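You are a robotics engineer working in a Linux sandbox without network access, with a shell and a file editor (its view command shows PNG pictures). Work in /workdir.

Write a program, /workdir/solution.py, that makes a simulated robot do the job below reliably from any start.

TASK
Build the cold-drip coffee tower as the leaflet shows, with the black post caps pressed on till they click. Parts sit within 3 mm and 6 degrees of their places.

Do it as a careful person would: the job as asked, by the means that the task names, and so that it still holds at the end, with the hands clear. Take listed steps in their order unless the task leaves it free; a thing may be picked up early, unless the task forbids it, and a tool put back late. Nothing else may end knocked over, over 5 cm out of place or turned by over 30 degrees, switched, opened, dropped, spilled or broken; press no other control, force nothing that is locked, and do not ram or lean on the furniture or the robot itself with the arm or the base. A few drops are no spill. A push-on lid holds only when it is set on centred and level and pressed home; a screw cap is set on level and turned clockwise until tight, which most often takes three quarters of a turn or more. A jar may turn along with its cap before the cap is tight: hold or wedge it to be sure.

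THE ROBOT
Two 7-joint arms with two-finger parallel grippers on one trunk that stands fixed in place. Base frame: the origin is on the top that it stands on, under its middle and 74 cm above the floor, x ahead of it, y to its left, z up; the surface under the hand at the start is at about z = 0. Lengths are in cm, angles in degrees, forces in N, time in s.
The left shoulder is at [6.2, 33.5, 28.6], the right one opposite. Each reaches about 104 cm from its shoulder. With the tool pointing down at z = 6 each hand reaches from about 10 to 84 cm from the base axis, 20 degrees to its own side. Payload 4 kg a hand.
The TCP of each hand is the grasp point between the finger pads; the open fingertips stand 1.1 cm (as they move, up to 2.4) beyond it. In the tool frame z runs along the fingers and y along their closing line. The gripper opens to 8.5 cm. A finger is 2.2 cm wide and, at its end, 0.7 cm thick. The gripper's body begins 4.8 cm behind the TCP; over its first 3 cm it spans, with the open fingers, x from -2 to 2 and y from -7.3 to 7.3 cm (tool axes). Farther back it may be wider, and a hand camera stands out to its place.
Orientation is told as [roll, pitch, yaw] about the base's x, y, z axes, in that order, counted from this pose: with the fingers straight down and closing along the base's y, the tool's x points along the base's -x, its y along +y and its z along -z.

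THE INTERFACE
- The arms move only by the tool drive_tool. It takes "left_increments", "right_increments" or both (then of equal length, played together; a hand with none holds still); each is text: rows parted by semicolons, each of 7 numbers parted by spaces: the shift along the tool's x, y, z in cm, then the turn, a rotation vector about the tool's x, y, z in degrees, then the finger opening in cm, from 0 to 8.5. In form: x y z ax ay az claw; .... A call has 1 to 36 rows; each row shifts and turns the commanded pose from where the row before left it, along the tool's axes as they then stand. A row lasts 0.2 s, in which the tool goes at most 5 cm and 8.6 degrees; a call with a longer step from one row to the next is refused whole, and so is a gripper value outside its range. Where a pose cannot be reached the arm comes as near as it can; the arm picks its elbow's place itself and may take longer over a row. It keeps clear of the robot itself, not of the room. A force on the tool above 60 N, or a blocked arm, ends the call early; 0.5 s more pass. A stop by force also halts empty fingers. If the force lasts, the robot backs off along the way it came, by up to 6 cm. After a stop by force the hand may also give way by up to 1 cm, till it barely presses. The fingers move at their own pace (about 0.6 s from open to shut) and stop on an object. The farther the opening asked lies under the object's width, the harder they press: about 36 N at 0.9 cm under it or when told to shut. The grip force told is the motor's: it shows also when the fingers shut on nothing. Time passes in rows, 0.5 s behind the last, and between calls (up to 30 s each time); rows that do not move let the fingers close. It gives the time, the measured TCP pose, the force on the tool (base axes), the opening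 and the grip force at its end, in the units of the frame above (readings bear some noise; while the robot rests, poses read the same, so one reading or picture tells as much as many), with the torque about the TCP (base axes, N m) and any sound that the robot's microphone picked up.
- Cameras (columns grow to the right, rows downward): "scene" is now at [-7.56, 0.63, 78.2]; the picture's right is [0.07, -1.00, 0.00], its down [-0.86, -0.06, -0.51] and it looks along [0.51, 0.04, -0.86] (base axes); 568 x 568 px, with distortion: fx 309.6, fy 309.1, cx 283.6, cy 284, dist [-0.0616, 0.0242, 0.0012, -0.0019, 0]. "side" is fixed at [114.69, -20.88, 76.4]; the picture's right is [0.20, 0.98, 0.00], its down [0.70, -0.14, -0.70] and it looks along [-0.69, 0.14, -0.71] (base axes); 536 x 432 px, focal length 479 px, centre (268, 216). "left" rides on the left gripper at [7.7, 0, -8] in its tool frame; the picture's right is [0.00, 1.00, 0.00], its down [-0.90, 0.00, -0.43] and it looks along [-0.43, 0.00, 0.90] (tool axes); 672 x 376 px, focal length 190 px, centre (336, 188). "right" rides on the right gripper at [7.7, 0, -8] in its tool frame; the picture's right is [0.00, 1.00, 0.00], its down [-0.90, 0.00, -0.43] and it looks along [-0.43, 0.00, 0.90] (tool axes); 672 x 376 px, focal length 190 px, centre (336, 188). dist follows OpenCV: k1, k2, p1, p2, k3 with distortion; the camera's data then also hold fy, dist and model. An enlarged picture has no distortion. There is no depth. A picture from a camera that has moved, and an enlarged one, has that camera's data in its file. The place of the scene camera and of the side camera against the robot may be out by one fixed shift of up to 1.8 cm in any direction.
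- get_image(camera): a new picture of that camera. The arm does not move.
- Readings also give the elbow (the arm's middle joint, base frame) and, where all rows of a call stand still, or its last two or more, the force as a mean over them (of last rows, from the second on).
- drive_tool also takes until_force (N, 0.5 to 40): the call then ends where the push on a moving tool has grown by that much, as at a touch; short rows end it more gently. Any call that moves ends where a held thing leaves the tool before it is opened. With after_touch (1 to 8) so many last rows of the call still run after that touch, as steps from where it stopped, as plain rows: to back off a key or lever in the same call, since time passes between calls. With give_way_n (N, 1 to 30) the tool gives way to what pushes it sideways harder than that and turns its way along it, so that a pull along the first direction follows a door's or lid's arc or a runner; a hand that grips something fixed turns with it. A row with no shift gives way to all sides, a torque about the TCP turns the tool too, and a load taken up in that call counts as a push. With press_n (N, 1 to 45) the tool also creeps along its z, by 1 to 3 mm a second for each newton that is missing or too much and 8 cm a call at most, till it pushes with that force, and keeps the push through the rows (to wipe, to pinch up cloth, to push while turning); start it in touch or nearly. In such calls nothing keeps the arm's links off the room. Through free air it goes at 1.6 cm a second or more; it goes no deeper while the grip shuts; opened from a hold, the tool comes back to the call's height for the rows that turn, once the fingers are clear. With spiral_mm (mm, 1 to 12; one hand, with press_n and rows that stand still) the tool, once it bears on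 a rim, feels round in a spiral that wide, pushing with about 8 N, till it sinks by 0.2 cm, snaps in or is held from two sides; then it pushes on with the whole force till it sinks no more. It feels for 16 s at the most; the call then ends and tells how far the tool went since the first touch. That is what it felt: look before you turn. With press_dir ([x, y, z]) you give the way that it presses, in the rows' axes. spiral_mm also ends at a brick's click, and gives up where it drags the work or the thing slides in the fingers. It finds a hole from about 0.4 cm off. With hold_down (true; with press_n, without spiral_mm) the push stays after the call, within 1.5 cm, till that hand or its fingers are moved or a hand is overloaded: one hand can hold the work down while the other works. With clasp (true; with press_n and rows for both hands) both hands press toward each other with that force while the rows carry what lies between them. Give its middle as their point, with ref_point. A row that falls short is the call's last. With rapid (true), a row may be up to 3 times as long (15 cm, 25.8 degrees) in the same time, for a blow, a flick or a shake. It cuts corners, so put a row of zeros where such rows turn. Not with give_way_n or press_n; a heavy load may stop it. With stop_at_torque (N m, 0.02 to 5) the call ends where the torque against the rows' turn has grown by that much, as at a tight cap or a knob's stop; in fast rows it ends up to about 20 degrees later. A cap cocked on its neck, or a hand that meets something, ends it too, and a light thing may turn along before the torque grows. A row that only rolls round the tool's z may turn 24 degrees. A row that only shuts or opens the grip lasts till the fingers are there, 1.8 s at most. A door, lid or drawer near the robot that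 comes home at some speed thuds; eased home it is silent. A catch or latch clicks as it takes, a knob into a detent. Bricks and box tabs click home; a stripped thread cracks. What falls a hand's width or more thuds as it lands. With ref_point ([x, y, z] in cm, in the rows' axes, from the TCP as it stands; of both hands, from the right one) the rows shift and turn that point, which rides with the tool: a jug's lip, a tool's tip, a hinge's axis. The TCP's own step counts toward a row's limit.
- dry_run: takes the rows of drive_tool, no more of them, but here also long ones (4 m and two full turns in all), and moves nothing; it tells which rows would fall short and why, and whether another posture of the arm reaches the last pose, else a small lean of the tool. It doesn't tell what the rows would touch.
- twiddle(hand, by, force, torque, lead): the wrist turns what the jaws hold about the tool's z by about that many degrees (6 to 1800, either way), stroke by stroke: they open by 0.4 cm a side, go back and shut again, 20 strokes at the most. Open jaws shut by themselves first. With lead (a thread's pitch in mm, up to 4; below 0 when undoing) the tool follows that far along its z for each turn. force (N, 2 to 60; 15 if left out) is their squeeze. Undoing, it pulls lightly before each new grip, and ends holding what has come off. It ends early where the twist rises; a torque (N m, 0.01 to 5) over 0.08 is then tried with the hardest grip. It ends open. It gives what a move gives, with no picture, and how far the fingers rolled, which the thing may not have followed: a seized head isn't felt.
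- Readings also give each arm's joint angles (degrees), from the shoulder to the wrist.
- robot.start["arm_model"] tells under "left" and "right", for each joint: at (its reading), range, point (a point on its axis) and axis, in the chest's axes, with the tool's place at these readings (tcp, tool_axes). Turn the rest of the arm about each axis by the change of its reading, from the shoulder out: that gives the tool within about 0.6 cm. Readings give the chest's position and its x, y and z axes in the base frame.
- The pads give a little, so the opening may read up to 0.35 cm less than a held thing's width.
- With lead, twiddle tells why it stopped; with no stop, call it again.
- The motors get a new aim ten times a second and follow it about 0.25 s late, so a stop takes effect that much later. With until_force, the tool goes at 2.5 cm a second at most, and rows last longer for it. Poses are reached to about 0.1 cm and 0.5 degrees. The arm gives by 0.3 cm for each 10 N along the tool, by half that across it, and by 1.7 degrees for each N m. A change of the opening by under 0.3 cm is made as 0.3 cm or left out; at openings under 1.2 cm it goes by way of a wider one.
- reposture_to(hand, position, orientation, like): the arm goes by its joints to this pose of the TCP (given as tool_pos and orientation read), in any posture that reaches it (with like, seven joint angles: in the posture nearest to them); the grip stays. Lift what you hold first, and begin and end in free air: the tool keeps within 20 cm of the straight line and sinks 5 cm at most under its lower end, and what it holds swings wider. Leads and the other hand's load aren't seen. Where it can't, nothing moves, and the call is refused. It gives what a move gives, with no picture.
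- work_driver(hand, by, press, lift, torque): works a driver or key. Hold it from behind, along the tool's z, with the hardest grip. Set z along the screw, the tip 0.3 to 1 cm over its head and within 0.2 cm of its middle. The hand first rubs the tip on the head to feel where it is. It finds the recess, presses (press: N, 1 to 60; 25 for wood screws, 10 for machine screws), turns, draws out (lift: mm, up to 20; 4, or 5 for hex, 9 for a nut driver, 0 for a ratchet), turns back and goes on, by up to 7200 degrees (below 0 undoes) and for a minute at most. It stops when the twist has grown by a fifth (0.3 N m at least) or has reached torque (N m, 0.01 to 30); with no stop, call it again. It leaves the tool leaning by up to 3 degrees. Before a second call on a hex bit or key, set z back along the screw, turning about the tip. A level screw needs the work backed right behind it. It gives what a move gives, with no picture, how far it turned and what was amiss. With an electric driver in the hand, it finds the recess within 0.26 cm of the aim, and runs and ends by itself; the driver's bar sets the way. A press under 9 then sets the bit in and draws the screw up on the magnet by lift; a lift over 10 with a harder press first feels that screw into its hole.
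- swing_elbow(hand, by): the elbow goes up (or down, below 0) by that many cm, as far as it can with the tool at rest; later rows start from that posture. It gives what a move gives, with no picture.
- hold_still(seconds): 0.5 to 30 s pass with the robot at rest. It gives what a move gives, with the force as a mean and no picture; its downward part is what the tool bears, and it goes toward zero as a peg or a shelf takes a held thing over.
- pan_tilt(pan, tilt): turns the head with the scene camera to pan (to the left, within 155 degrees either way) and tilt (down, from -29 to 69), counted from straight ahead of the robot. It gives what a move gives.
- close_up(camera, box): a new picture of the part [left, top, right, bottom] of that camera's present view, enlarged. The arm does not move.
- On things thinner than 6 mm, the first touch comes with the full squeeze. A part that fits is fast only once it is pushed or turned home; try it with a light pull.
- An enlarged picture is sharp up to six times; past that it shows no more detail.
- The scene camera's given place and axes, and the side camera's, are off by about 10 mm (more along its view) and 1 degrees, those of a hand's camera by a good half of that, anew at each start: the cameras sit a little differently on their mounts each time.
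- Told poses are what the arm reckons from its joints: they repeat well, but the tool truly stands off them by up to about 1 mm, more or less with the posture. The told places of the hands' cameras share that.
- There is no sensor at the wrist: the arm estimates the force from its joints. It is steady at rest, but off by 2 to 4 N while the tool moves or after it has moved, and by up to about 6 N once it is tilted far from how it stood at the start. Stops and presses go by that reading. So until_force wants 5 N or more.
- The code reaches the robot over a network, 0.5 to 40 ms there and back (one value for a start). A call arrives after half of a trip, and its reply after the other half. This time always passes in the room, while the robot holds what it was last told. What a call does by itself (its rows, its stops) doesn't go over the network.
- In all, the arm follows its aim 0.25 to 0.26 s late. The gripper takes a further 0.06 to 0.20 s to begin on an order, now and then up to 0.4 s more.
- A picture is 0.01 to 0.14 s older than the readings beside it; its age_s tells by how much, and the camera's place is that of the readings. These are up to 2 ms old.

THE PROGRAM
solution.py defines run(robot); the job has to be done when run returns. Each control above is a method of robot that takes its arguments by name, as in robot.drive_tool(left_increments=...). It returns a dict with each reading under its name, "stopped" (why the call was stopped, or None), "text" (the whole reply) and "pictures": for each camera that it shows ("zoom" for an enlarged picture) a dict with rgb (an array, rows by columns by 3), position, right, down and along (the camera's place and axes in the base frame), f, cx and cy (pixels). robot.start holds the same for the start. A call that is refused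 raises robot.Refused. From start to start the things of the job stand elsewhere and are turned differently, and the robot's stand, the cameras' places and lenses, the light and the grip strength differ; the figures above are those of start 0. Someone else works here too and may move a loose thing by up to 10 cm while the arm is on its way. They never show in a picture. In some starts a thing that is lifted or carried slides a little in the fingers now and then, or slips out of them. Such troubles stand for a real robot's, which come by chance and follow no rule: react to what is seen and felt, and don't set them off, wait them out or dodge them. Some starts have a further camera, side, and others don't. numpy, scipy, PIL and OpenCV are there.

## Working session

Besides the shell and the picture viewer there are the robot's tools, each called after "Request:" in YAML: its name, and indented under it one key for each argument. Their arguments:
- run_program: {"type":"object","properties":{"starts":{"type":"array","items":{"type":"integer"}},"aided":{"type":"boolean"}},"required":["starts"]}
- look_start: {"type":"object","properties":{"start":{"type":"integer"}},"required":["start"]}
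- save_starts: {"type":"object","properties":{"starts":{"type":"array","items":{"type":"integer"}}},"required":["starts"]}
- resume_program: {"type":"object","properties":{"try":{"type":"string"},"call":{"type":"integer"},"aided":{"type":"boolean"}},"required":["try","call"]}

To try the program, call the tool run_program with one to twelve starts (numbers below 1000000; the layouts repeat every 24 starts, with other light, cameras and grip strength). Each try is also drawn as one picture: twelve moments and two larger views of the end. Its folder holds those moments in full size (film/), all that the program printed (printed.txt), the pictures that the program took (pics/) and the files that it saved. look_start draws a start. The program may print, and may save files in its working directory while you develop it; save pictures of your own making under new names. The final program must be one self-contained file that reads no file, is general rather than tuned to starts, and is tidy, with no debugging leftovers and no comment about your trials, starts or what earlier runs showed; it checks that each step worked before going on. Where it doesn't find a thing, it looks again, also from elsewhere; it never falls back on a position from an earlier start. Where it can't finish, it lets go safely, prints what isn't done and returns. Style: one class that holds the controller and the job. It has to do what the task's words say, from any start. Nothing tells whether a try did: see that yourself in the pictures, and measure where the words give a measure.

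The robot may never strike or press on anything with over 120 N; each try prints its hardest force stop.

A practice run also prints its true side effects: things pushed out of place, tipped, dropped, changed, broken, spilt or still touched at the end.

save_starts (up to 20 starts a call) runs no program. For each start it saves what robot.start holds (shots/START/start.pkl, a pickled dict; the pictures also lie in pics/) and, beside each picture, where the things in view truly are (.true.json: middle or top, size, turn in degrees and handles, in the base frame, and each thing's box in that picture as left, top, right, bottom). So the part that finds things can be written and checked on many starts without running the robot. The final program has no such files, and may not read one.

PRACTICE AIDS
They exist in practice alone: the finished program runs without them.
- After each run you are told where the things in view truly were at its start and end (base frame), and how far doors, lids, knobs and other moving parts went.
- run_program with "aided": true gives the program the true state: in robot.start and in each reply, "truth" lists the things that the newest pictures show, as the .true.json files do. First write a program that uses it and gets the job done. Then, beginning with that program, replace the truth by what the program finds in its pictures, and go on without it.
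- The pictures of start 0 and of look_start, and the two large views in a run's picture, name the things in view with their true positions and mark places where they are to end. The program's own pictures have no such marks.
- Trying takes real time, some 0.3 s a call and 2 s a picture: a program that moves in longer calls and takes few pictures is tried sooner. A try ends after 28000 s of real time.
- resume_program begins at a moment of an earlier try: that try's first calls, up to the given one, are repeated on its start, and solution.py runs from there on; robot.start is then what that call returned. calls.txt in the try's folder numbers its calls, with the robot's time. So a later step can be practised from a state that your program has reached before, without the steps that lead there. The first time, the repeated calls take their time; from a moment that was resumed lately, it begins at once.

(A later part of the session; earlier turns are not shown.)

View /workdir/pics/m1.png

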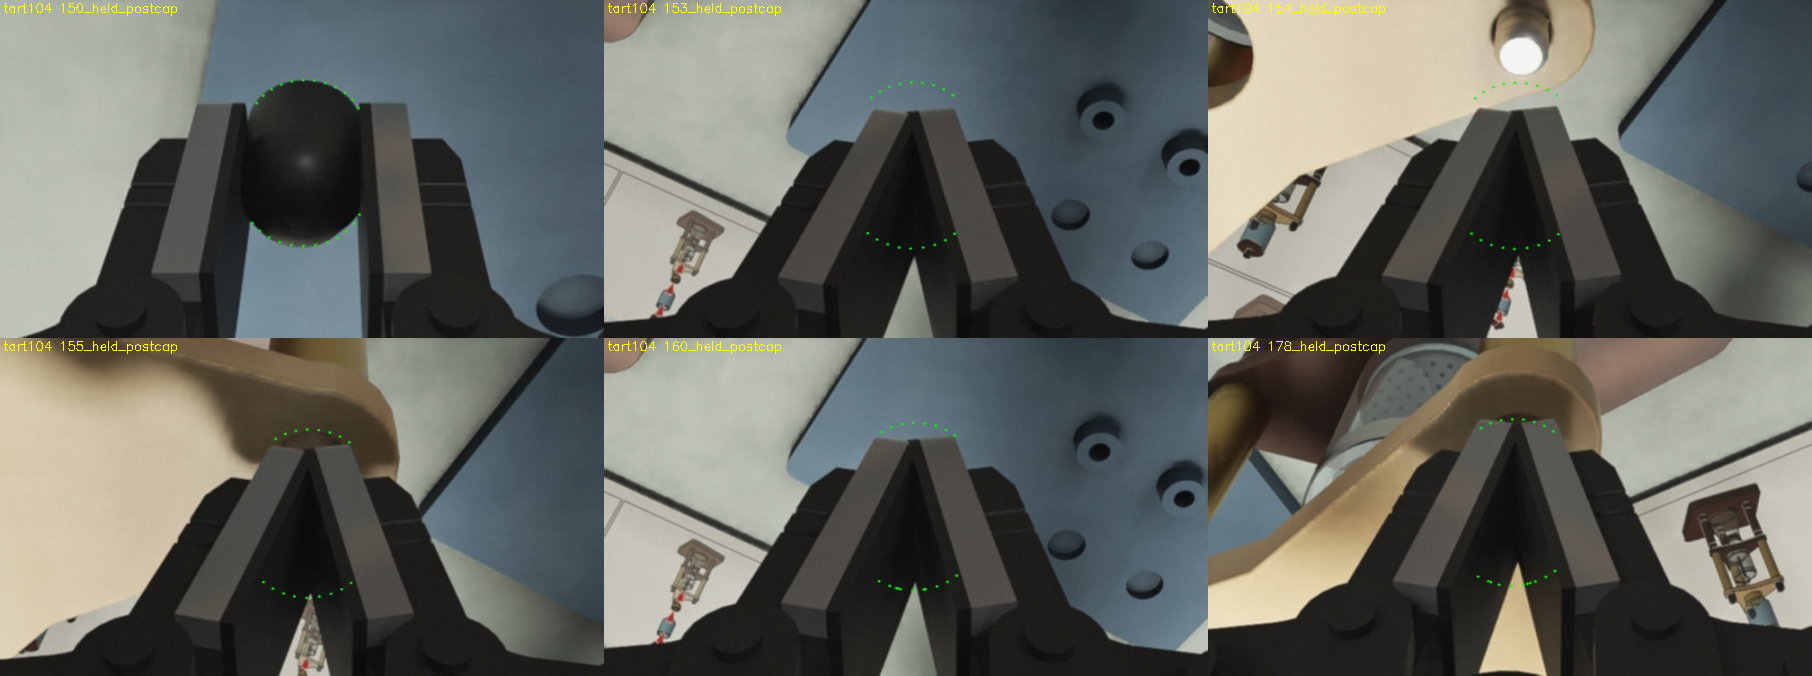

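```bash
cd /workdir && wc -l src/* && cat src/g_job.py | sed -n 1,420p
```

```text
   16 src/a_head.py
  114 src/b_geom.py
  214 src/c_shapes.py
  187 src/d_vision.py
  246 src/e_search.py
  228 src/f_planning.py
  837 src/g_job.py
 1842 total
# -------------------------------------------------------------------- the job

PICTURE = np.array([672, 376])
PARKING = (44, 44, 38)
PLAIN_POSTURE = [0, 10, 0, 85, 0, 87, 0]
STATIONS = [(57, 44, 38), (58, 14, 38), (32, 12, 38), (36, 34, 38)]
CALIBRATION_VIEWS = [(30, 0, 0), (20, 45, 0), (30, 110, 5), (20, -45, 0), (30, -110, -5)]
SURVEY_AREA = np.array([(2, -12), (86, 66)])
GLIMPSED, FOUND, SURE, FOUND_CLOSE = 0.18, 0.27, 0.38, 0.4
TOUCH_FORCE, DRAG_FORCE, SEAT_FORCES, CLICK_FORCES = 8, 7, (15, 25), (25, 35, 45, 45)
ARM_GIVE = 0.03
LAST_SHOVE = 1.6
PLAY = 0.06
AWKWARD = 18
SETBACKS_PER_STEP, SHIFTS_PER_PART = 11, 5

# Raised where a step does not work out and has to be begun anew.
Setback = RuntimeError


class TowerBuilder:
    """Drives both arms, looks with their cameras, and builds the tower."""

    def __init__(self, robot):
        self.robot = robot
        self.reading = robot.start
        self.hands = [self.describe_hand("left", 1), self.describe_hand("right", -1)]
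        self.body = np.vstack([column((-2, 0), 4, 70), *(column(hand.shoulder, 7, 36) for hand in self.hands)])
        self.base = Record(shape=BASE, pose=None)
        self.steps = leaflet_steps(self.base)
        self.fixed, self.loose, self.ghosts = [], [], []
        self.first_tours, self.first_stock = [], []
        self.spots, self.shifts = None, Counter()

    def describe_hand(self, name, side):
        """A hand's record: its camera, its load, the grip on it, and where that lies in the tool's frame (held)."""
        start = self.robot.start
        joints, picture = start["arm_model"][name]["point"], start["pictures"][name]
        hand = Record(name=name, side=side, opening=8.5, load=None, grip=None, held=None, failures=[],
                      shoulder=np.add(start["chest position"], (*joints[0][:2], joints[1][2])),
                      focal=picture["f"], mount_error=np.eye(4), centre=None)
        hand.mount = inverse(self.tool(hand)) @ self.told_camera(picture)
        return hand

    # Readings and moves

    def tool(self, hand):
        turned_by = Rotation.from_euler("xyz", self.reading[hand.name + "_orientation"], degrees=True)
        return frame(self.reading[hand.name + "_tool_pos"], turned_by.as_matrix() @ FINGERS_DOWN)

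    def width(self, hand):
        return min(self.reading[hand.name + "_width"], 8.5)

    def holds(self, hand):
        return hand.load is not None and self.width(hand) > 0.25

    def is_at(self, hand, pose, shift, angle):
        miss = inverse(pose) @ self.tool(hand)
        return np.linalg.norm(miss[:3, 3]) < shift and np.linalg.norm(turn_of(miss[:3, :3])) < angle

    def drive(self, hand, rows, **options):
        """Play rows of shifts and turns; True if none of them was cut short."""
        for first in range(0, len(rows), 36):
            text = "; ".join(" ".join(f"{value:.4f}" for value in (*row, hand.opening)) for row in rows[first:][:36])
            self.reading = self.robot.drive_tool(**{hand.name + "_increments": text}, **options)
            self.listen()
            self.log_reply(options)
            if self.reading["stopped"]:
                return False
        return True

    def listen(self):
        """Note the click of the cap whose turn it is."""
        step = self.next_step()
        if step and step.shape is CAP and any(word in str(self.reading.get("heard")) for word in ("snap", "click")):
            step.clicked = True

    def move(self, hand, poses, pace=3.6, **options):
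        """Go through the poses at so many cm a row, slowing down at corners."""
        rows, last, last_way = [], self.tool(hand), np.zeros(3)
        for pose in poses:
            step, way = inverse(last) @ pose, (pose - last)[:3, 3]
            twist = turn_of(step[:3, :3])
            count = int(np.ceil(max(np.linalg.norm(way), np.linalg.norm(twist) / 2.2) / pace - 0.01))
            if count > 0:
                rows += [np.zeros(6)] * bool(unit(way) @ last_way < 0.5 and way.any() and last_way.any())
                rows += [np.r_[turn(-twist * k / count) @ step[:3, 3], twist] / count for k in range(count)]
                last, last_way = pose, unit(way)
        return self.drive(hand, rows + [np.zeros(6)], **options)

    def settle(self, hand, goal):
        """Take out what a move has left between the tool and its goal."""
        for _ in range(3):
            if not self.is_at(hand, goal, 0.06, 0.4):
                self.log("      settle", (self.tool(hand) - goal)[:3, 3].round(2), turn_of((inverse(goal) @ self.tool(hand))[:3, :3]).round(1))
                self.move(hand, [goal], 0.6)
        if not self.is_at(hand, goal, 0.3, 2):
            raise Setback(f"the {hand.name} hand falls short")

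    def rise(self, hand, height, pace=3.6):
        self.move(hand, [shifted(self.tool(hand), height * Z)], pace)

    def feel_down(self, hand, way):
        """Go down slowly, by this way or till the hand touches something."""
        self.move(hand, [shifted(self.tool(hand), -way * Z)], 0.2, until_force=TOUCH_FORCE)

    def press_down(self, hand, force, **options):
        """Push down with this force, and ease off again."""
        self.drive(hand, np.zeros((8, 6)), press_n=force, press_dir=(-self.tool(hand)[2, :3]).tolist(), **options)
        self.log("   pressing", self.tool(hand)[:3, 3].round(2), self.reading[hand.name + "_contact_force"])
        self.rise(hand, ARM_GIVE * max(self.reading[hand.name + "_contact_force"][2], 0), 0.3)

    def set_fingers(self, hand, opening):
        hand.opening = float(np.clip(opening, 0, 8.5))
        self.drive(hand, np.zeros((2, 6)))

    def built(self):
        return [step.part for step in self.steps if step.part]

    def obstacles(self, but=None, parts=None):
        """Points all over the robot's body and the things on the table."""
        parts = self.fixed + (self.loose + self.built() if parts is None else parts)
        return np.vstack([self.body, *(place(part.pose, part.shape.skin) for part in parts if part is not but)])

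    @staticmethod
    def load_points(hand):
        return None if hand.load is None else place(hand.held, hand.load.shape.skin)

    def route(self, hand, goal):
        return plan_route(hand.shoulder, self.tool(hand), goal, max(hand.opening, self.width(hand)),
                          self.obstacles(), self.load_points(hand))

    def travel(self, hand, goal):
        """Go to a pose through free air."""
        poses = self.route(hand, goal)
        if poses is None and not self.is_parked(hand):
            self.unfold(hand)
            poses = self.route(hand, goal)
        if poses is None:
            raise Setback(f"the {hand.name} hand finds no free way")
        if not self.move(hand, poses):
            raise Setback(self.reading["stopped"])
        if not self.is_at(hand, goal, 1.2, 4):
            self.log("short", goal[:3, 3].round(1), turn_of(inverse(goal)[:3, :3] @ self.tool(hand)[:3, :3]).round(1), self.reading["text"][:900])
            raise Setback(f"the {hand.name} hand falls short")

    @staticmethod
    def upright(hand, position, twist=0):
        """A pose with the fingers down and the camera on the side away from the shoulder."""
        return frame(position, turn(Z * (180 + twist + bearing(position - hand.shoulder))) @ FINGERS_DOWN)

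    def parking(self, hand):
        return self.upright(hand, np.multiply(PARKING, (1, hand.side, 1)))

    def unfold(self, hand):
        """Rise clear of everything and take the plain elbow-up posture at the parking place."""
        self.rise(hand, max(PARKING[2] + 4 - self.tool(hand)[2, 3], 0))
        goal = self.parking(hand)
        self.reading = self.robot.reposture_to(hand=hand.name, position=goal[:3, 3].tolist(), like=PLAIN_POSTURE,
                                               orientation=[0, 0, float(bearing(-goal[:3, 0]))])

    def twist_of_arm(self, hand):
        """The largest angle among the joints that turn the arm about its own length."""
        return np.abs(self.reading[hand.name + "_joint angles"][:6:2]).max()

    def is_parked(self, hand):
        return self.is_at(hand, self.parking(hand), 1.2, 5)

    def park(self, hand):
        """Go to the parking place, and untwist the arm there if need be."""
        try:
            if not self.is_parked(hand):
                self.travel(hand, self.parking(hand))
        except Setback:
            self.unfold(hand)
        if self.twist_of_arm(hand) > 45:
            self.unfold(hand)

    # Pictures

    @staticmethod
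    def told_camera(picture):
        return frame(picture["position"], np.c_[picture["right"], picture["down"], picture["along"]])

    def view_from(self, hand, tool):
        """What the hand's camera would take in at this pose of the tool."""
        return make_view(tool @ hand.mount @ hand.mount_error, hand.focal, PICTURE / 2, PICTURE, tool,
                         self.width(hand), self.load_points(hand))

    def enlarge(self, hand, corner, size):
        return self.robot.close_up(camera=hand.name, box=np.r_[corner, corner + size].tolist())["pictures"]["zoom"]

    def as_view(self, hand, picture, rgb, distance):
        view = make_view(self.told_camera(picture) @ hand.mount_error, picture["f"], (picture["cx"], picture["cy"]),
                         rgb.shape[1::-1], self.tool(hand), self.width(hand), self.load_points(hand))
        return with_picture(view, rgb, distance)

    def panorama(self, hand):
        """All that the camera sees ahead of the fingers, three times enlarged."""
        size = PICTURE / 3
        tiles = [[self.enlarge(hand, size * (across, down), size) for across in range(3)] for down in range(2)]
        rgb = np.vstack([np.hstack([tile["rgb"] for tile in row]) for row in tiles])
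        return self.as_view(hand, tiles[0][0], rgb, self.tool(hand)[2, 3] + 8)

    def close_view(self, hand, parts, margin=0.8):
        """An enlarged picture of the parts."""
        view = self.view_from(hand, self.tool(hand))
        points = np.vstack([place(part.pose, part.shape.edges[:, :3]) for part in parts])
        distance = max(np.median((points - view.eye) @ view.axes[2]), 5)
        pixels = project(view, points).clip(0, PICTURE)
        extent = np.ptp(pixels, axis=0) + 2 * margin * hand.focal / distance
        size = PICTURE * np.clip(np.max(extent / PICTURE), 1 / 6, 1)
        picture = self.enlarge(hand, ((pixels.min(0) + pixels.max(0) - size) / 2).clip(0, PICTURE - size), size)
        return self.as_view(hand, picture, picture["rgb"], distance)

    def look_at(self, hand, parts, near, margin=0.8):
        """Pictures of the parts from two good places round a pose of the tool, with the fingers down."""
        places, level = [], turn_onto(near[:3, 2], -Z) @ near[:3, :3]
        for shift in grid((-10, -5, 0, 5, 10), span(12, 6), (0, 4, 9, 16)):
            tool = frame(near[:3, 3] + level @ (shift * (1, 1, -1)), level)
            if posture(hand.shoulder, tool)[0] > 1:
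                shown = np.mean([share_shown(part, self.view_from(hand, tool)) for part in parts])
                places.append((shown - 0.012 * np.linalg.norm(shift * (1, 1, 1.5)), tool))
        views, obstacles, opening = [], self.obstacles(), max(hand.opening, self.width(hand))
        for _, tool in sorted(places, key=lambda entry: -entry[0]):
            baselines = [np.cross((tool - view.tool)[:3, 3] * (1, 1, 0), parts[0].pose[:3, 2]) for view in views]
            if (len(views) < 2 and all(np.linalg.norm(baseline) > 9 for baseline in baselines)
                    and clearance(tool, opening, obstacles, TRAY_TOP, self.load_points(hand)) > 1.5
                    and (not views or self.route(hand, tool))):
                self.travel(hand, tool)
                views.append(self.close_view(hand, parts, margin))
        if not views:
            raise Setback(f"the {hand.name} hand finds no place to look from")
        return views

    # Finding things

    def tour(self, hand, attempt):
        """Panoramas of the hand's side of the table, each attempt from other places."""
        shift = (5 * heading(140 * attempt) - 4 * X) * bool(attempt)
        views = []
        for station in STATIONS:
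            tool = self.upright(hand, (station + shift) * (1, hand.side, 1), (0, 35, -35)[attempt % 3])
            if self.route(hand, tool):
                self.travel(hand, tool)
                views.append(self.panorama(hand))
        if len(views) < 2:
            raise Setback(f"the {hand.name} hand finds no places to look round from")
        return views

    def calibrate(self, hand, panoramas):
        """Find the base, and from views all round it how the hand's camera truly sits."""
        stances = upright_stances(BASE, [0])
        base = max((part for view in panoramas for part in find(BASE, stances, [view], (10, -40), (80, 40), 2)),
                   key=lambda part: part.score)
        if base.score < FOUND:
            raise Setback("the base is not to be seen")
        base.pose = standing(base.pose)
        views = []
        for height, twist, aside in CALIBRATION_VIEWS:
            tool = self.upright(hand, base.pose[:3, 3] + (0, aside, height), twist)
            if self.route(hand, tool):
                self.travel(hand, tool)
                views.append(self.close_view(hand, [base], 1.5))
                self.fit_mount(hand, base, views, 1.2, panoramas)
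        self.fit_mount(hand, base, views + panoramas, 0.4, [])
        self.log(hand.name, "mount", hand.mount_error[:3, 3].round(2), turn_of(hand.mount_error[:3, :3]).round(2), base.pose[:3, 3].round(2), [round(float(support(BASE, base.pose, [v])), 2) for v in views])
        if len(views) < 3 or min(support(BASE, base.pose, [view]) for view in views) < 0.45:
            hand.mount_error = np.eye(4)
            raise Setback("the views of the base do not agree")
        self.base.pose, hand.centre = base.pose, base.pose[:3, 3]

    @staticmethod
    def fit_mount(hand, base, views, reach, others):
        """Fit the base and the camera's mount to the views; the other views get the same correction."""
        before = frame(views[0].eye, views[0].axes.T)
        base.pose = fit(BASE, base.pose, views, (1, 1, 0.001, 0.01, 0.01, 3), reach, calibrate=True)
        change = inverse(before) @ frame(views[0].eye, views[0].axes.T)
        hand.mount_error = hand.mount_error @ change
        for view in others:
            camera = frame(view.eye, view.axes.T) @ change
            view.eye, view.axes = camera[:3, 3], camera[:3, :3].T

    def get_ready(self, attempt):
        """Calibrate both cameras, and find the base, the leaflet and the parts."""
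        for hand in sorted(self.hands, key=lambda hand: hand.side * self.tool(hand)[1, 3], reverse=attempt % 2 == 1):
            self.unfold(hand)
        tours = []
        for hand in self.hands:
            tours.append(self.tour(hand, attempt))
            self.calibrate(hand, tours[-1])
            self.park(hand)
        stances = upright_stances(LEAFLET, [0])
        sheet = max((part for views in tours for part in find(LEAFLET, stances, views, (0, -45), (60, 45), 4)),
                    key=lambda part: part.score)
        sheet.pose = squared_up(sheet.pose, sum(tours, []))
        self.log("leaflet", describe(sheet), f"{sheet.score:.2f}")
        self.fixed = [self.base, sheet] if sheet.score > FOUND else [self.base]
        self.take_stock(tours, 14)
        self.first_tours = [[keepsake(view) for view in views] for views in tours]
        self.first_stock = [Record(**vars(part)) for part in self.loose]
        self.fixed += [Record(shape=COLLAR, pose=part.pose)
                       for part in self.loose if part.shape is WALNUT_POST and is_upright(part.pose)]

    def survey(self, attempt):
        """Look the table over anew."""
        tours = []
        for hand in self.hands:
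            tours.append(self.tour(hand, attempt))
            self.park(hand)
        views = sum(tours, [])
        self.follow_base(views)
        for sheet in [part for part in self.fixed if part.shape is LEAFLET]:
            if support(LEAFLET, sheet.pose, views) < FOUND and self.relocate(sheet, views, 11):
                sheet.pose = squared_up(sheet.pose, views)
        if not any(hand.load for hand in self.hands):
            self.take_stock(tours, 14 + 5 * attempt)

    def follow_base(self, views):
        """Find the base again; what stands on it has moved with it."""
        def agreement(change):
            return np.mean([support(part.shape, change @ part.pose, views) for part in tower])

        tower, middle = [self.base, *self.built()], self.base.pose[:2, 3]
        found = find(BASE, upright_stances(BASE, [0]), views, middle - 12, middle + 12, 3)[0].pose
        changes = [standing(found, quarter) @ inverse(self.base.pose) for quarter in (0, 90, 180, 270)]
        change = max(changes, key=agreement)
        self.log("base", found[:3, 3].round(2), f"{agreement(change):.2f} old {agreement(np.eye(4)):.2f}")
        if agreement(change) > agreement(np.eye(4)) + 0.06:
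            for part in tower:
                part.pose = change @ part.pose
            for hand in self.hands:
                hand.centre = place(change, hand.centre)

    def take_stock(self, tours, count):
        """Find the parts that are still to be built in, from each hand's panoramas."""
        wanted = Counter(step.shape.name for step in self.steps if not step.part)
        shapes = {step.shape.name: step.shape for step in self.steps if not step.part}
        candidates, everywhere = list(self.loose), sum(tours, [])
        for part in candidates:
            part.pose = fit(part.shape, part.pose, everywhere, (0.1, 0.1, 0.05, 1, 1, 1), 0.25)
            part.score = max(likeness(part.shape, part.pose, views) for views in tours)
            part.merit = self.merit(part)
        for shape in shapes.values():
            candidates += self.look_for(shape, find_at_rest, tours, count)
        sure = Counter(part.shape.name for part in self.select(candidates, wanted) if part.merit > SURE)
        for name in wanted - sure:
            self.log("lacking", name)
            candidates += self.look_for(shapes[name], find_propped, tours, count // 2)
        for part in self.select(candidates, wanted + Counter(3 * list(wanted - sure)), GLIMPSED):
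            if not is_upright(part.pose):
                views = max(tours, key=lambda views: support(part.shape, part.pose, views))
                part.pose = refined(part, views, 2.5)
                part.score = likeness(part.shape, part.pose, views)
                part.merit = self.merit(part)
        self.loose = self.select(candidates, wanted)
        landmarks = [part.pose[:3, 3] for part in self.fixed + (self.first_stock or self.loose)]
        self.spots = bare_spots(everywhere, landmarks + [hand.shoulder for hand in self.hands])
        self.log_stock(candidates)

    def look_for(self, shape, finder, tours, count):
        """Candidates for a part on the table and, if its turn has come, on the tower."""
        found, step, middle = [], self.next_step(), self.base.pose[:2, 3]
        for hand, views in zip(self.hands, tours):
            found += finder(shape, (0, TRAY_TOP), views, *np.sort(SURVEY_AREA * (1, hand.side), 0), count)
        decks = [part.pose[2, 3] + part.shape.height for part in self.built() if part.shape.folds]
        for floor in [seat_of(step)[2, 3], BASE_TOP, *decks] * (shape is step.shape):
            found += finder(shape, [floor], sum(tours, []), middle - 10, middle + 10, 3)
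        for part in found:
            part.merit = self.merit(part)
        return found

    def merit(self, part):
        """A candidate's score, less what speaks against it: its pose, failed grips, and edges seen there before."""
        def matches(others):
            return sum(other.shape is part.shape and same_thing(part, other) for other in others)

        merit = part.score * plausibility(part.shape, part.pose) * 0.7 ** matches(self.ghosts)
        merit *= 1 if is_upright(part.pose) else 0.9
        if part.score > FOUND and self.first_tours and not matches(self.first_stock):
            before = max(likeness(part.shape, part.pose, views) for views in self.first_tours)
            merit *= 1 - np.clip(before / part.score - 0.25, 0, 0.85)
        return merit

    def select(self, candidates, wanted, least=FOUND):
        """The best candidates, as many of each kind as are wanted."""
        chosen = []
        for part in sorted(candidates, key=lambda part: -part.merit):
            if (part.score > least and sum(other.shape is part.shape for other in chosen) < wanted[part.shape.name]
                    and not any(same_thing(part, other) for other in self.built() + chosen)):
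                chosen.append(part)
        return chosen

    def relocate(self, part, views, reach):
        """Measure a part anew near where it was; True if it is there."""
        pose = refined(part, views, reach)
        self.log(f"   relocate {support(part.shape, pose, views):.2f} tint {tint_match(part.shape, pose, views):.2f}", (pose - part.pose)[:3, 3].round(2))
        seen = support(part.shape, pose, views) > FOUND_CLOSE and tint_match(part.shape, pose, views) > 0.3
        if seen:
            part.pose = pose
        return seen

    def confirm(self, hand, part):
        """A last look that the part still lies where it was measured."""
        view = self.close_view(hand, [part])
        pose = fit(part.shape, part.pose, [view], (0.05, 0.05, 0.05, 0.5, 0.5, 0.5), 0.15)
        self.log(f"   confirm {support(part.shape, pose, [view]):.2f}", (pose - part.pose)[:3, 3].round(2))
        self.keep("confirm", [view], [part])
        if support(part.shape, pose, [view]) < FOUND and share_shown(part, view) > 0.25:
            raise Setback(f"the {part.shape.name} has been moved")

    def measure_bearers(self, hand, step, near):
        """Measure the parts that bear a step's part, from round a pose of the tool."""
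        bearers = [under.part for under in step.on]
        views = self.look_at(hand, bearers, near)
        self.keep("seat", views, bearers)
        for under, part in zip(step.on, bearers):
            pose = fit(part.shape, part.pose, views, (0.3, 0.3, 0.04, 1, 1, 1.5), 0.4)
            self.log("   bearer", describe(Record(shape=part.shape, pose=pose)), f"{support(part.shape, pose, views):.2f} moved", (pose - part.pose)[:3, 3].round(2))
            if support(part.shape, pose, views) < 0.2:
```

```bash
cd /workdir && sed -n 420,840p src/g_job.py
```

```text
            if support(part.shape, pose, views) < 0.2:
                self.doubt(under)
                raise Setback(f"the {part.shape.name} is not where it was")
            part.pose = pose

    def measure_load(self, hand):
        """Measure how the part lies in the fingers, where it may have slid or swung."""
        shape, tool = hand.load.shape, self.tool(hand)
        if not self.holds(hand):
            raise Setback(f"the {shape.name} is not in the fingers")
        view = self.close_view(hand, [Record(shape=shape, pose=tool @ hand.held)], 1.2)
        view.load, pad = None, tip_reach(hand.grip.width) * Z
        best = fit(shape, tool @ hand.held, [view], (0.05, 0.04, 0.1, 0.3, 0.5, 0.5), 0.3, tool[:3, :3])
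        best_score = max(support(shape, best, [view]), 0.2) + 0.06
        for slide, swing in grid((0, -0.4, *np.arange(0.4, 7, 0.5)), (0, 5, -5, 12, -12, 22, -22)):
            guess = shifted(tool @ frame(pad, turn(Y * swing)) @ frame(-pad) @ hand.held, -slide * Z)
            if fills_grip(shape, inverse(tool) @ guess, self.width(hand)):
                pose = fit(shape, guess, [view], (0.08, 0.04, 0.3, 0.3, 2, 1), 0.3, tool[:3, :3])
                score = support(shape, pose, [view]) - 0.02 * (min(abs(slide), 2.5) + abs(swing) / shape.height)
                if score > best_score:
                    best, best_score = pose, score
        self.log_held(hand, best, support(shape, best, [view]), view)
        hand.held = inverse(tool) @ best

    # Handling

    def next_step(self):
        return next((step for step in self.steps if not is_done(step)), None)

    def exposed(self):
        """The steps whose parts are built in, but neither covered nor clicked fast."""
        return [step for step in self.steps if step.part and not step.clicked
                and not any(other.part and among(step, other.covers) for other in self.steps)]

    def doubt(self, step):
        """Count a step's part as loose again, if it is exposed."""
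        if among(step, self.exposed()):
            self.loose.append(step.part)
            step.part = None

    def choose(self, parts, hands, target, budget=COST_LIMIT):
        """The best plan to bring one of the parts to a pose, or None; one that is there already comes first."""
        def effort(plan):
            way = np.linalg.norm((plan.part.pose - target)[:2, 3])
            return plan.cost + min(way, 12) + np.linalg.norm(plan.part.pose[:3, 3] - plan.hand.shoulder) / 40

        plans = []
        for part in parts:
            obstacles = self.obstacles(but=part)
            plans += [plan_transfer(takes(hand, part, obstacles), target, obstacles, budget) for hand in hands]
        return min(filter(None, plans), key=effort, default=None)

    def is_handy(self, shape, pose):
        """Whether a part at this pose can be built in with ease when its turn comes."""
        turn_index = max(k for k, step in enumerate(self.steps) if step.shape is shape)
        tower, part = finished_tower(self.base), Record(shape=shape, pose=pose)
        later = [other for other in self.loose if among(other.shape, [top.shape for top in tower[turn_index + 1:]])]
        obstacles = self.obstacles(parts=tower[:turn_index] + later)
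        return any(plan_transfer(takes(hand, part, obstacles), tower[turn_index].pose, obstacles, AWKWARD)
                   for hand in self.hands)

    def free_rests(self, part):
        """Poses on bare spots of the table in which the part could be left, the roomiest first."""
        spots, radii = self.spots
        others = cKDTree(self.obstacles(but=part, parts=finished_tower(self.base) + self.loose))
        room = np.minimum(others.query(spots + 2 * Z)[0], others.query(spots + 12 * Z)[0] - 3)
        nearest, tried, found = cKDTree(spots), np.flatnonzero(radii > 1.8)[::3], []
        for rest, own_merit in rests_of(part.shape):
            footprint = place(rest, part.shape.skin[::len(part.shape.skin) // 40 + 1]) * (1, 1, 0)
            margins = np.minimum(radii, room - 1)[nearest.query(spots[tried, None] + footprint)[1]].min(1)
            merit = 3 * np.minimum(margins, 3.5) + np.minimum(room[tried], 14) - np.abs(spots[tried, 0] - 45) / 8
            merit[margins < 0.9] = -np.inf
            for _ in range(4):
                if merit.max(initial=-np.inf) > -np.inf:
                    spot = spots[tried[np.argmax(merit)]]
                    found.append((merit.max() + own_merit, shifted(rest, spot)))
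                    merit[np.linalg.norm(spots[tried] - spot, axis=1) < 12] = -np.inf
        return [pose for _, pose in sorted(found, key=lambda entry: -entry[0])]

    def plan_shift(self, part):
        """A plan to leave an awkward part where it is handy, or at least less overturned; or None."""
        obstacles, second_best, least_tilt = self.obstacles(but=part), None, tilt_of(part.pose) - 20
        ways = [list(takes(hand, part, obstacles)) for hand in self.hands]
        for pose in self.free_rests(part) if any(ways) else ():
            plans = [plan_transfer(ways_of_hand, pose, obstacles) for ways_of_hand in ways]
            plan = min(filter(None, plans), key=lambda plan: plan.cost, default=None)
            rest = settled(part.shape, pose)
            if plan and self.is_handy(part.shape, rest):
                return plan
            if plan and tilt_of(rest) < least_tilt:
                second_best, least_tilt = plan, tilt_of(rest)
        return second_best

    def make_handy(self, part):
        """Shift a part that lies badly, or that the tower would shut in, if that can be done now."""
        part.handy = part.handy or self.is_handy(part.shape, part.pose)
        plan = None if part.handy else self.plan_shift(part)
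        if plan:
            self.log("shift to", describe(Record(shape=part.shape, pose=plan.target)))
            self.shifts[part.shape.name] += 1
            self.pick(plan, 5)
            self.set_down(plan.hand, [plan.target])
        return plan is not None

    def drag_clear(self, part):
        """Drag a part that leaves the fingers no room toward the open, with the shut fingertips on top of it."""
        obstacles = self.obstacles(but=part)
        drags = [drag for hand in self.hands if (drag := plan_drag(hand, part, obstacles, *self.spots))]
        if not drags:
            return
        hand = min(drags, key=lambda drag: drag.cost).hand
        self.clear_way(hand)
        seen = self.relocate(part, self.look_at(hand, [part], self.upright(hand, part.pose[:3, 3] + 10 * Z), 2.5), 2)
        drag = seen and plan_drag(hand, part, obstacles, *self.spots)
        if not drag:
            self.ghosts.append(Record(**vars(part)))
            return
        self.log("drag", describe(part), drag.way.round(1), f"lean {angle_between(drag.tool[:3, 2], -Z):.0f}")
        hand.failures.append(drag.tool)
        self.set_fingers(hand, 0)
        self.travel(hand, drag.tool @ frame(-3 * Z))
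        self.move(hand, [shifted(drag.tool, -0.3 * Z)], 0.2, until_force=DRAG_FORCE)
        self.move(hand, [shifted(self.tool(hand), drag.way)], 0.4,
                  press_n=DRAG_FORCE, press_dir=(-self.tool(hand)[2, :3]).tolist())
        self.move(hand, [self.tool(hand) @ frame(-4 * Z)], 1.2)

    def clear_way(self, hand):
        """Get the other hand out of this one's way, and this one's arm untwisted."""
        for other in self.hands:
            if other is not hand or self.twist_of_arm(hand) > 110:
                self.park(other)

    def pick(self, plan, lift):
        """Measure the plan's part from close by, grip it and lift it."""
        hand, part = plan.hand, plan.part
        self.log(f"{part.shape.name}, {hand.name} hand, t {self.reading['t']}", self.reading[hand.name + "_joint angles"])
        self.clear_way(hand)
        hand.opening = plan.grip.opening
        try:
            views = self.look_at(hand, [part], shifted(plan.take, 8 * Z), 2.5)
            seen = self.relocate(part, views, 2)
            self.keep("near", views, [part])
            if not seen:
                raise Setback(f"the {part.shape.name} has gone from its place")
            closer = self.choose([part], [hand], plan.target)
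            if closer is None:
                raise Setback(f"the fingers find no room at the {part.shape.name}")
            plan = closer
            self.log("  ", describe(part), f"cost {plan.cost:.1f} grip {plan.grip.cost:.1f} pitch {angle_between(plan.grip.tool[:3, 2], -Z):.0f} lean {angle_between(plan.take[:3, 2], -Z):.0f}")
            self.grasp(plan)
        except Setback:
            hand.failures.append(plan.take)
            self.ghosts.append(Record(shape=part.shape, pose=part.pose))
            raise
        self.loose = [other for other in self.loose if other is not part]
        hand.load, hand.held = part, inverse(self.tool(hand)) @ plan.take @ inverse(plan.grip.tool)
        self.rise(hand, 2.5, 0.8)
        self.rise(hand, lift - 2.5)
        self.measure_load(hand)

    def grasp(self, plan):
        """Close the fingers on the plan's part; their width tells whether they have it."""
        hand, part = plan.hand, plan.part
        hand.grip, hand.opening = plan.grip, plan.grip.opening
        clear = backed_off(plan.take, part, plan.grip)
        self.travel(hand, clear)
        self.settle(hand, clear)
        self.confirm(hand, part)
        try:
            if not self.move(hand, [plan.take], 0.5, until_force=TOUCH_FORCE):
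                self.log("   met at", (inverse(plan.take) @ self.tool(hand))[:3, 3].round(2), self.reading[hand.name + "_contact_force"])
                if not self.is_at(hand, plan.take, plan.grip.bite + 0.1, 4):
                    raise Setback(f"the fingers met something at the {part.shape.name}")
            self.confirm(hand, part)
            self.set_fingers(hand, 0)
            self.log("   grip", self.width(hand), self.reading[hand.name + "_grasp_force"], self.reading[hand.name + "_contact_force"], (inverse(plan.take) @ self.tool(hand))[:3, 3].round(2))
            if abs(self.width(hand) - plan.grip.width) > min(0.6, plan.grip.width / 2):
                raise Setback(f"the fingers did not close on the {part.shape.name}")
        except Setback:
            self.let_go(hand, part)
            raise

    def let_go(self, hand, part):
        """Open the fingers and draw them back from the part."""
        self.set_fingers(hand, hand.grip.opening)
        hand.load = None
        self.move(hand, [backed_off(self.tool(hand), part, hand.grip)], 1.2)

    def hold_at(self, hand, pose):
        """The best pose of the tool that has the hand's load at this pose, or None."""
        grip = Record(**{**vars(hand.grip), "tool": inverse(hand.held)})
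        return best_hold(hand, hand.load.shape, pose, grip, self.obstacles(), np.inf)[1]

    def set_down(self, hand, rests):
        """Leave the hand's load on the table, at the first of these poses that the hand can bring it to."""
        part = hand.load
        tools = (self.hold_at(hand, shifted(pose, hover * Z)) for hover in (0.6, 2.5) for pose in rests)
        tool = next((tool for tool in tools if tool is not None), None)
        if tool is None:
            raise Setback(f"the {part.shape.name} cannot be set down from this grip")
        self.travel(hand, shifted(tool, 2.5 * Z))
        pose = shifted(tool @ hand.held, 1.5 * Z)
        self.measure_load(hand)
        self.move(hand, [pose @ inverse(hand.held)], 0.8)
        self.feel_down(hand, place(pose, part.shape.skin)[:, 2].min() + 0.5)
        part.pose, part.handy = self.tool(hand) @ hand.held, False
        self.log("   set down", describe(part), self.reading[hand.name + "_contact_force"])
        self.loose.append(part)
        self.let_go(hand, part)
        part.pose = settled(part.shape, part.pose)
        if not self.relocate(part, self.look_at(hand, [part], shifted(self.tool(hand), 3 * Z), 3), 3):
            raise Setback(f"the {part.shape.name} did not stay where it was put")

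    def height_over(self, hand, step):
        """How far the hand's load is above the step's seat."""
        return (self.tool(hand) @ hand.held - seat_of(step))[2, 3]

    def line_up(self, hand, step, like):
        """Bring the part to just above the mouth of its seat, the tool turned most like a given pose.

        The seat's play is used to lead the tower back toward the middle of its base.
        """
        def above(height):
            drift = (np.mean([under.part.pose[:3, 3] for under in step.on], 0) - hand.centre) * (1, 1, 0)
            seat = shifted(aligned(step.shape, seat_of(step), like @ hand.held), -np.clip(drift / 2, -PLAY, PLAY))
            return shifted(seat, (step.depth + height) * Z) @ inverse(hand.held)

        self.measure_bearers(hand, step, above(3))
        self.measure_load(hand)
        self.travel(hand, above(2.5))
        self.measure_load(hand)
        self.move(hand, [above(0.4)], 0.8)
        self.settle(hand, above(0.4))

    def lower(self, hand, step, force):
        """Lower the part into its seat, and press it in where it sticks; True if it went home.

        A part that has slid in the fingers is lowered till its seat is felt.
        """
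        def sticks(height):
            return not step.clicked and self.height_over(hand, step) > height

        slid = np.linalg.norm((hand.held @ hand.grip.tool)[:3, 3])
        self.feel_down(hand, self.height_over(hand, step) + 3 * SEATED * (slid > 0.6))
        self.log("   touch at", (self.tool(hand) @ hand.held - seat_of(step))[:3, 3].round(2), self.reading[hand.name + "_contact_force"], f"lean {angle_between(self.tool(hand)[:3, 2], -Z):.0f}")
        if step.shape is CAP and self.holds(hand):
            self.press_down(hand, SEAT_FORCES[0])
        for spiral in ({}, {"spiral_mm": 4}):
            if sticks(SEATED * 2 / 3):
                self.measure_load(hand)
            if sticks(SEATED if spiral or step.shape is CAP else SEATED * 2 / 3):
                self.press_down(hand, force, **spiral)
                self.log("   pressed to", spiral, (self.tool(hand) @ hand.held - seat_of(step))[:3, 3].round(2), self.reading[hand.name + "_contact_force"])
        if not step.clicked and (abs(self.height_over(hand, step)) > SEATED or not self.holds(hand)):
            self.measure_load(hand)
        return step.clicked or -2 * SEATED <= self.height_over(hand, step) <= SEATED

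    def put(self, hand, step):
        """Seat the hand's load, at the second go with more force, and let go of it."""
        part, like = hand.load, self.hold_at(hand, seat_of(step))
        if like is None:
            raise Setback(f"the {part.shape.name} cannot be seated from this grip")
        try:
            for force in SEAT_FORCES:
                self.line_up(hand, step, like)
                if self.lower(hand, step, force):
                    part.pose, step.part = self.tool(hand) @ hand.held, part
                    return self.let_go(hand, part)
                self.rise(hand, step.depth + 3 - self.height_over(hand, step), 0.8)
            raise Setback(f"the {part.shape.name} does not go into its seat")
        except Setback:
            if self.holds(hand):
                hand.failures.append(like)
            raise

    def check(self, hand, step, near):
        """Look, from round a pose of the tool, that the part sits in its place."""
        part = step.part
        views = self.look_at(hand, [part], near)
        seen = self.relocate(part, views, 0.8)
        self.log("   check", part.shape.name, (part.pose - seat_of(step))[:3, 3].round(2), f"tilt {angle_between(part.pose[:3, 2], Z):.1f}")
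        self.log_truth(hand, part)
        self.keep("check", views, [part])
        if seen and not is_home(part, step):
            self.measure_bearers(hand, step, self.tool(hand))
        if not step.clicked and not (seen and is_home(part, step)):
            self.doubt(step)
            raise Setback(f"the {part.shape.name} does not sit in its place")

    def nearer_hand(self, part):
        """The empty hand that is nearer to a part, with its way cleared."""
        hand = min((hand for hand in self.hands if not hand.load),
                   key=lambda hand: np.linalg.norm(part.pose[:3, 3] - hand.shoulder))
        self.clear_way(hand)
        return hand

    def inspect(self, step):
        """Check a part that was built in earlier."""
        hand = self.nearer_hand(step.part)
        self.check(hand, step, self.upright(hand, place(step.part.pose, Z * (step.shape.height + 5))))

    def click_home(self, step):
        """Press on a cap's crown with the shut fingertips, harder and harder, till it clicks."""
        hand = self.nearer_hand(step.part)
        self.set_fingers(hand, 0)
        above = self.upright(hand, place(step.part.pose, Z * (CAP.height + tip_reach(0) + 1.2)))
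        self.travel(hand, above)
        self.settle(hand, above)
        self.feel_down(hand, 2)
        self.log(f"   crown at {self.tool(hand)[2, 3] - above[2, 3] + 1.2:.2f}")
        for force in CLICK_FORCES:
            if not step.clicked:
                self.press_down(hand, force)
                self.log(f"   {force} N: {self.tool(hand)[2, 3] - above[2, 3] + 1.2:.2f}", step.clicked, self.reading[hand.name + "_contact_force"])
        if not step.clicked:
            self.rise(hand, -LAST_SHOVE, 0.15)
            self.log("   shove", step.clicked, self.reading[hand.name + "_contact_force"])
        self.move(hand, [above], 0.8)
        self.set_fingers(hand, 4)
        self.check(hand, step, shifted(above, 3 * Z))
        if not step.clicked:
            raise Setback("the post cap does not click")

    def fetch(self, step):
        """Take up a part for the step; gives the hand that holds it."""
        for part in sorted(self.loose, key=lambda part: part.shape is step.shape):
            while self.shifts[part.shape.name] < SHIFTS_PER_PART and self.make_handy(part):
                pass
        plan = self.choose([part for part in self.loose if part.shape is step.shape], self.hands, seat_of(step))
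        if plan is None:
            for part in [part for part in self.loose if part.shape is step.shape][:1]:
                self.drag_clear(part)
            raise Setback(f"no {step.shape.name} is in sight and reach")
        self.pick(plan, max(step.depth + 1.5, 5))
        return plan.hand

    def build_in(self, step):
        """Do a step; a part that is found in its seat already is only looked at."""
        seated = [part for part in self.loose if part.shape is step.shape and is_home(part, step)]
        if seated and not step.part:
            self.loose = [part for part in self.loose if part is not seated[0]]
            step.part = seated[0]
            self.inspect(step)
        elif not step.part:
            hand = next((hand for hand in self.hands if hand.load), None) or self.fetch(step)
            self.put(hand, step)
            self.check(hand, step, shifted(self.tool(hand), 3 * Z))
        if not is_done(step):
            self.click_home(step)

    # Setbacks and the whole job

    def withdraw(self):
        """Take both hands out of the way, with what they still hold."""
        for hand in self.hands:
            if not self.holds(hand):
                hand.load = None
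            if not self.is_parked(hand):
                self.rise(hand, 4, 1.2)
            self.park(hand)
            if not hand.load:
                hand.opening = 8.5

    def empty_hands(self):
        """Set down what the hands hold on bare spots of the table."""
        for hand in self.hands:
            if hand.load:
                self.set_down(hand, [*self.free_rests(hand.load), hand.load.pose])
                self.park(hand)

    def recover(self, step, attempt):
        """After a setback, find out anew where things are and that the tower is still whole."""
        self.withdraw()
        if attempt % 2 == 0 or any(hand.load and hand.load.shape is not step.shape for hand in self.hands):
            self.empty_hands()
        self.survey(max(attempt - 1, 0))
        for built in self.exposed():
            self.inspect(built)

    def build(self):
        """Work through the leaflet, beginning a step anew after each setback."""
        setbacks, troubled = Counter(), False
        while (step := self.next_step()) and setbacks[id(step)] <= SETBACKS_PER_STEP:
            attempt = setbacks[id(step)]
            try:
                self.checkpoint(troubled)
                if not self.fixed:
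                    self.get_ready(attempt)
                elif troubled:
                    self.recover(step, attempt)
                else:
                    self.build_in(step)
                troubled = False
            except (Setback, self.robot.Refused) as setback:
                print(f"Setback at the {step.shape.name}: {setback}")
                self.log("SETBACK", setback, self.reading["t"])
                setbacks[id(step)] += 1
                troubled = True
        self.finish()

    def finish(self):
        """Leave the hands empty and clear, and tell what isn't done."""
        try:
            self.withdraw()
            self.empty_hands()
        except (Setback, self.robot.Refused) as setback:
            print(f"Setback at the end: {setback}")
        for hand in self.hands:
            if hand.load:
                self.feel_down(hand, self.tool(hand)[2, 3])
                self.let_go(hand, Record(shape=hand.load.shape, pose=self.tool(hand) @ hand.held))
                self.rise(hand, PARKING[2] - self.tool(hand)[2, 3])
        missing = [step.shape.name for step in self.steps if not is_done(step)]
        print("Not built in: " + ", ".join(missing) if missing else "The tower is built.")


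def run(robot):
    TowerBuilder(robot).build()
```

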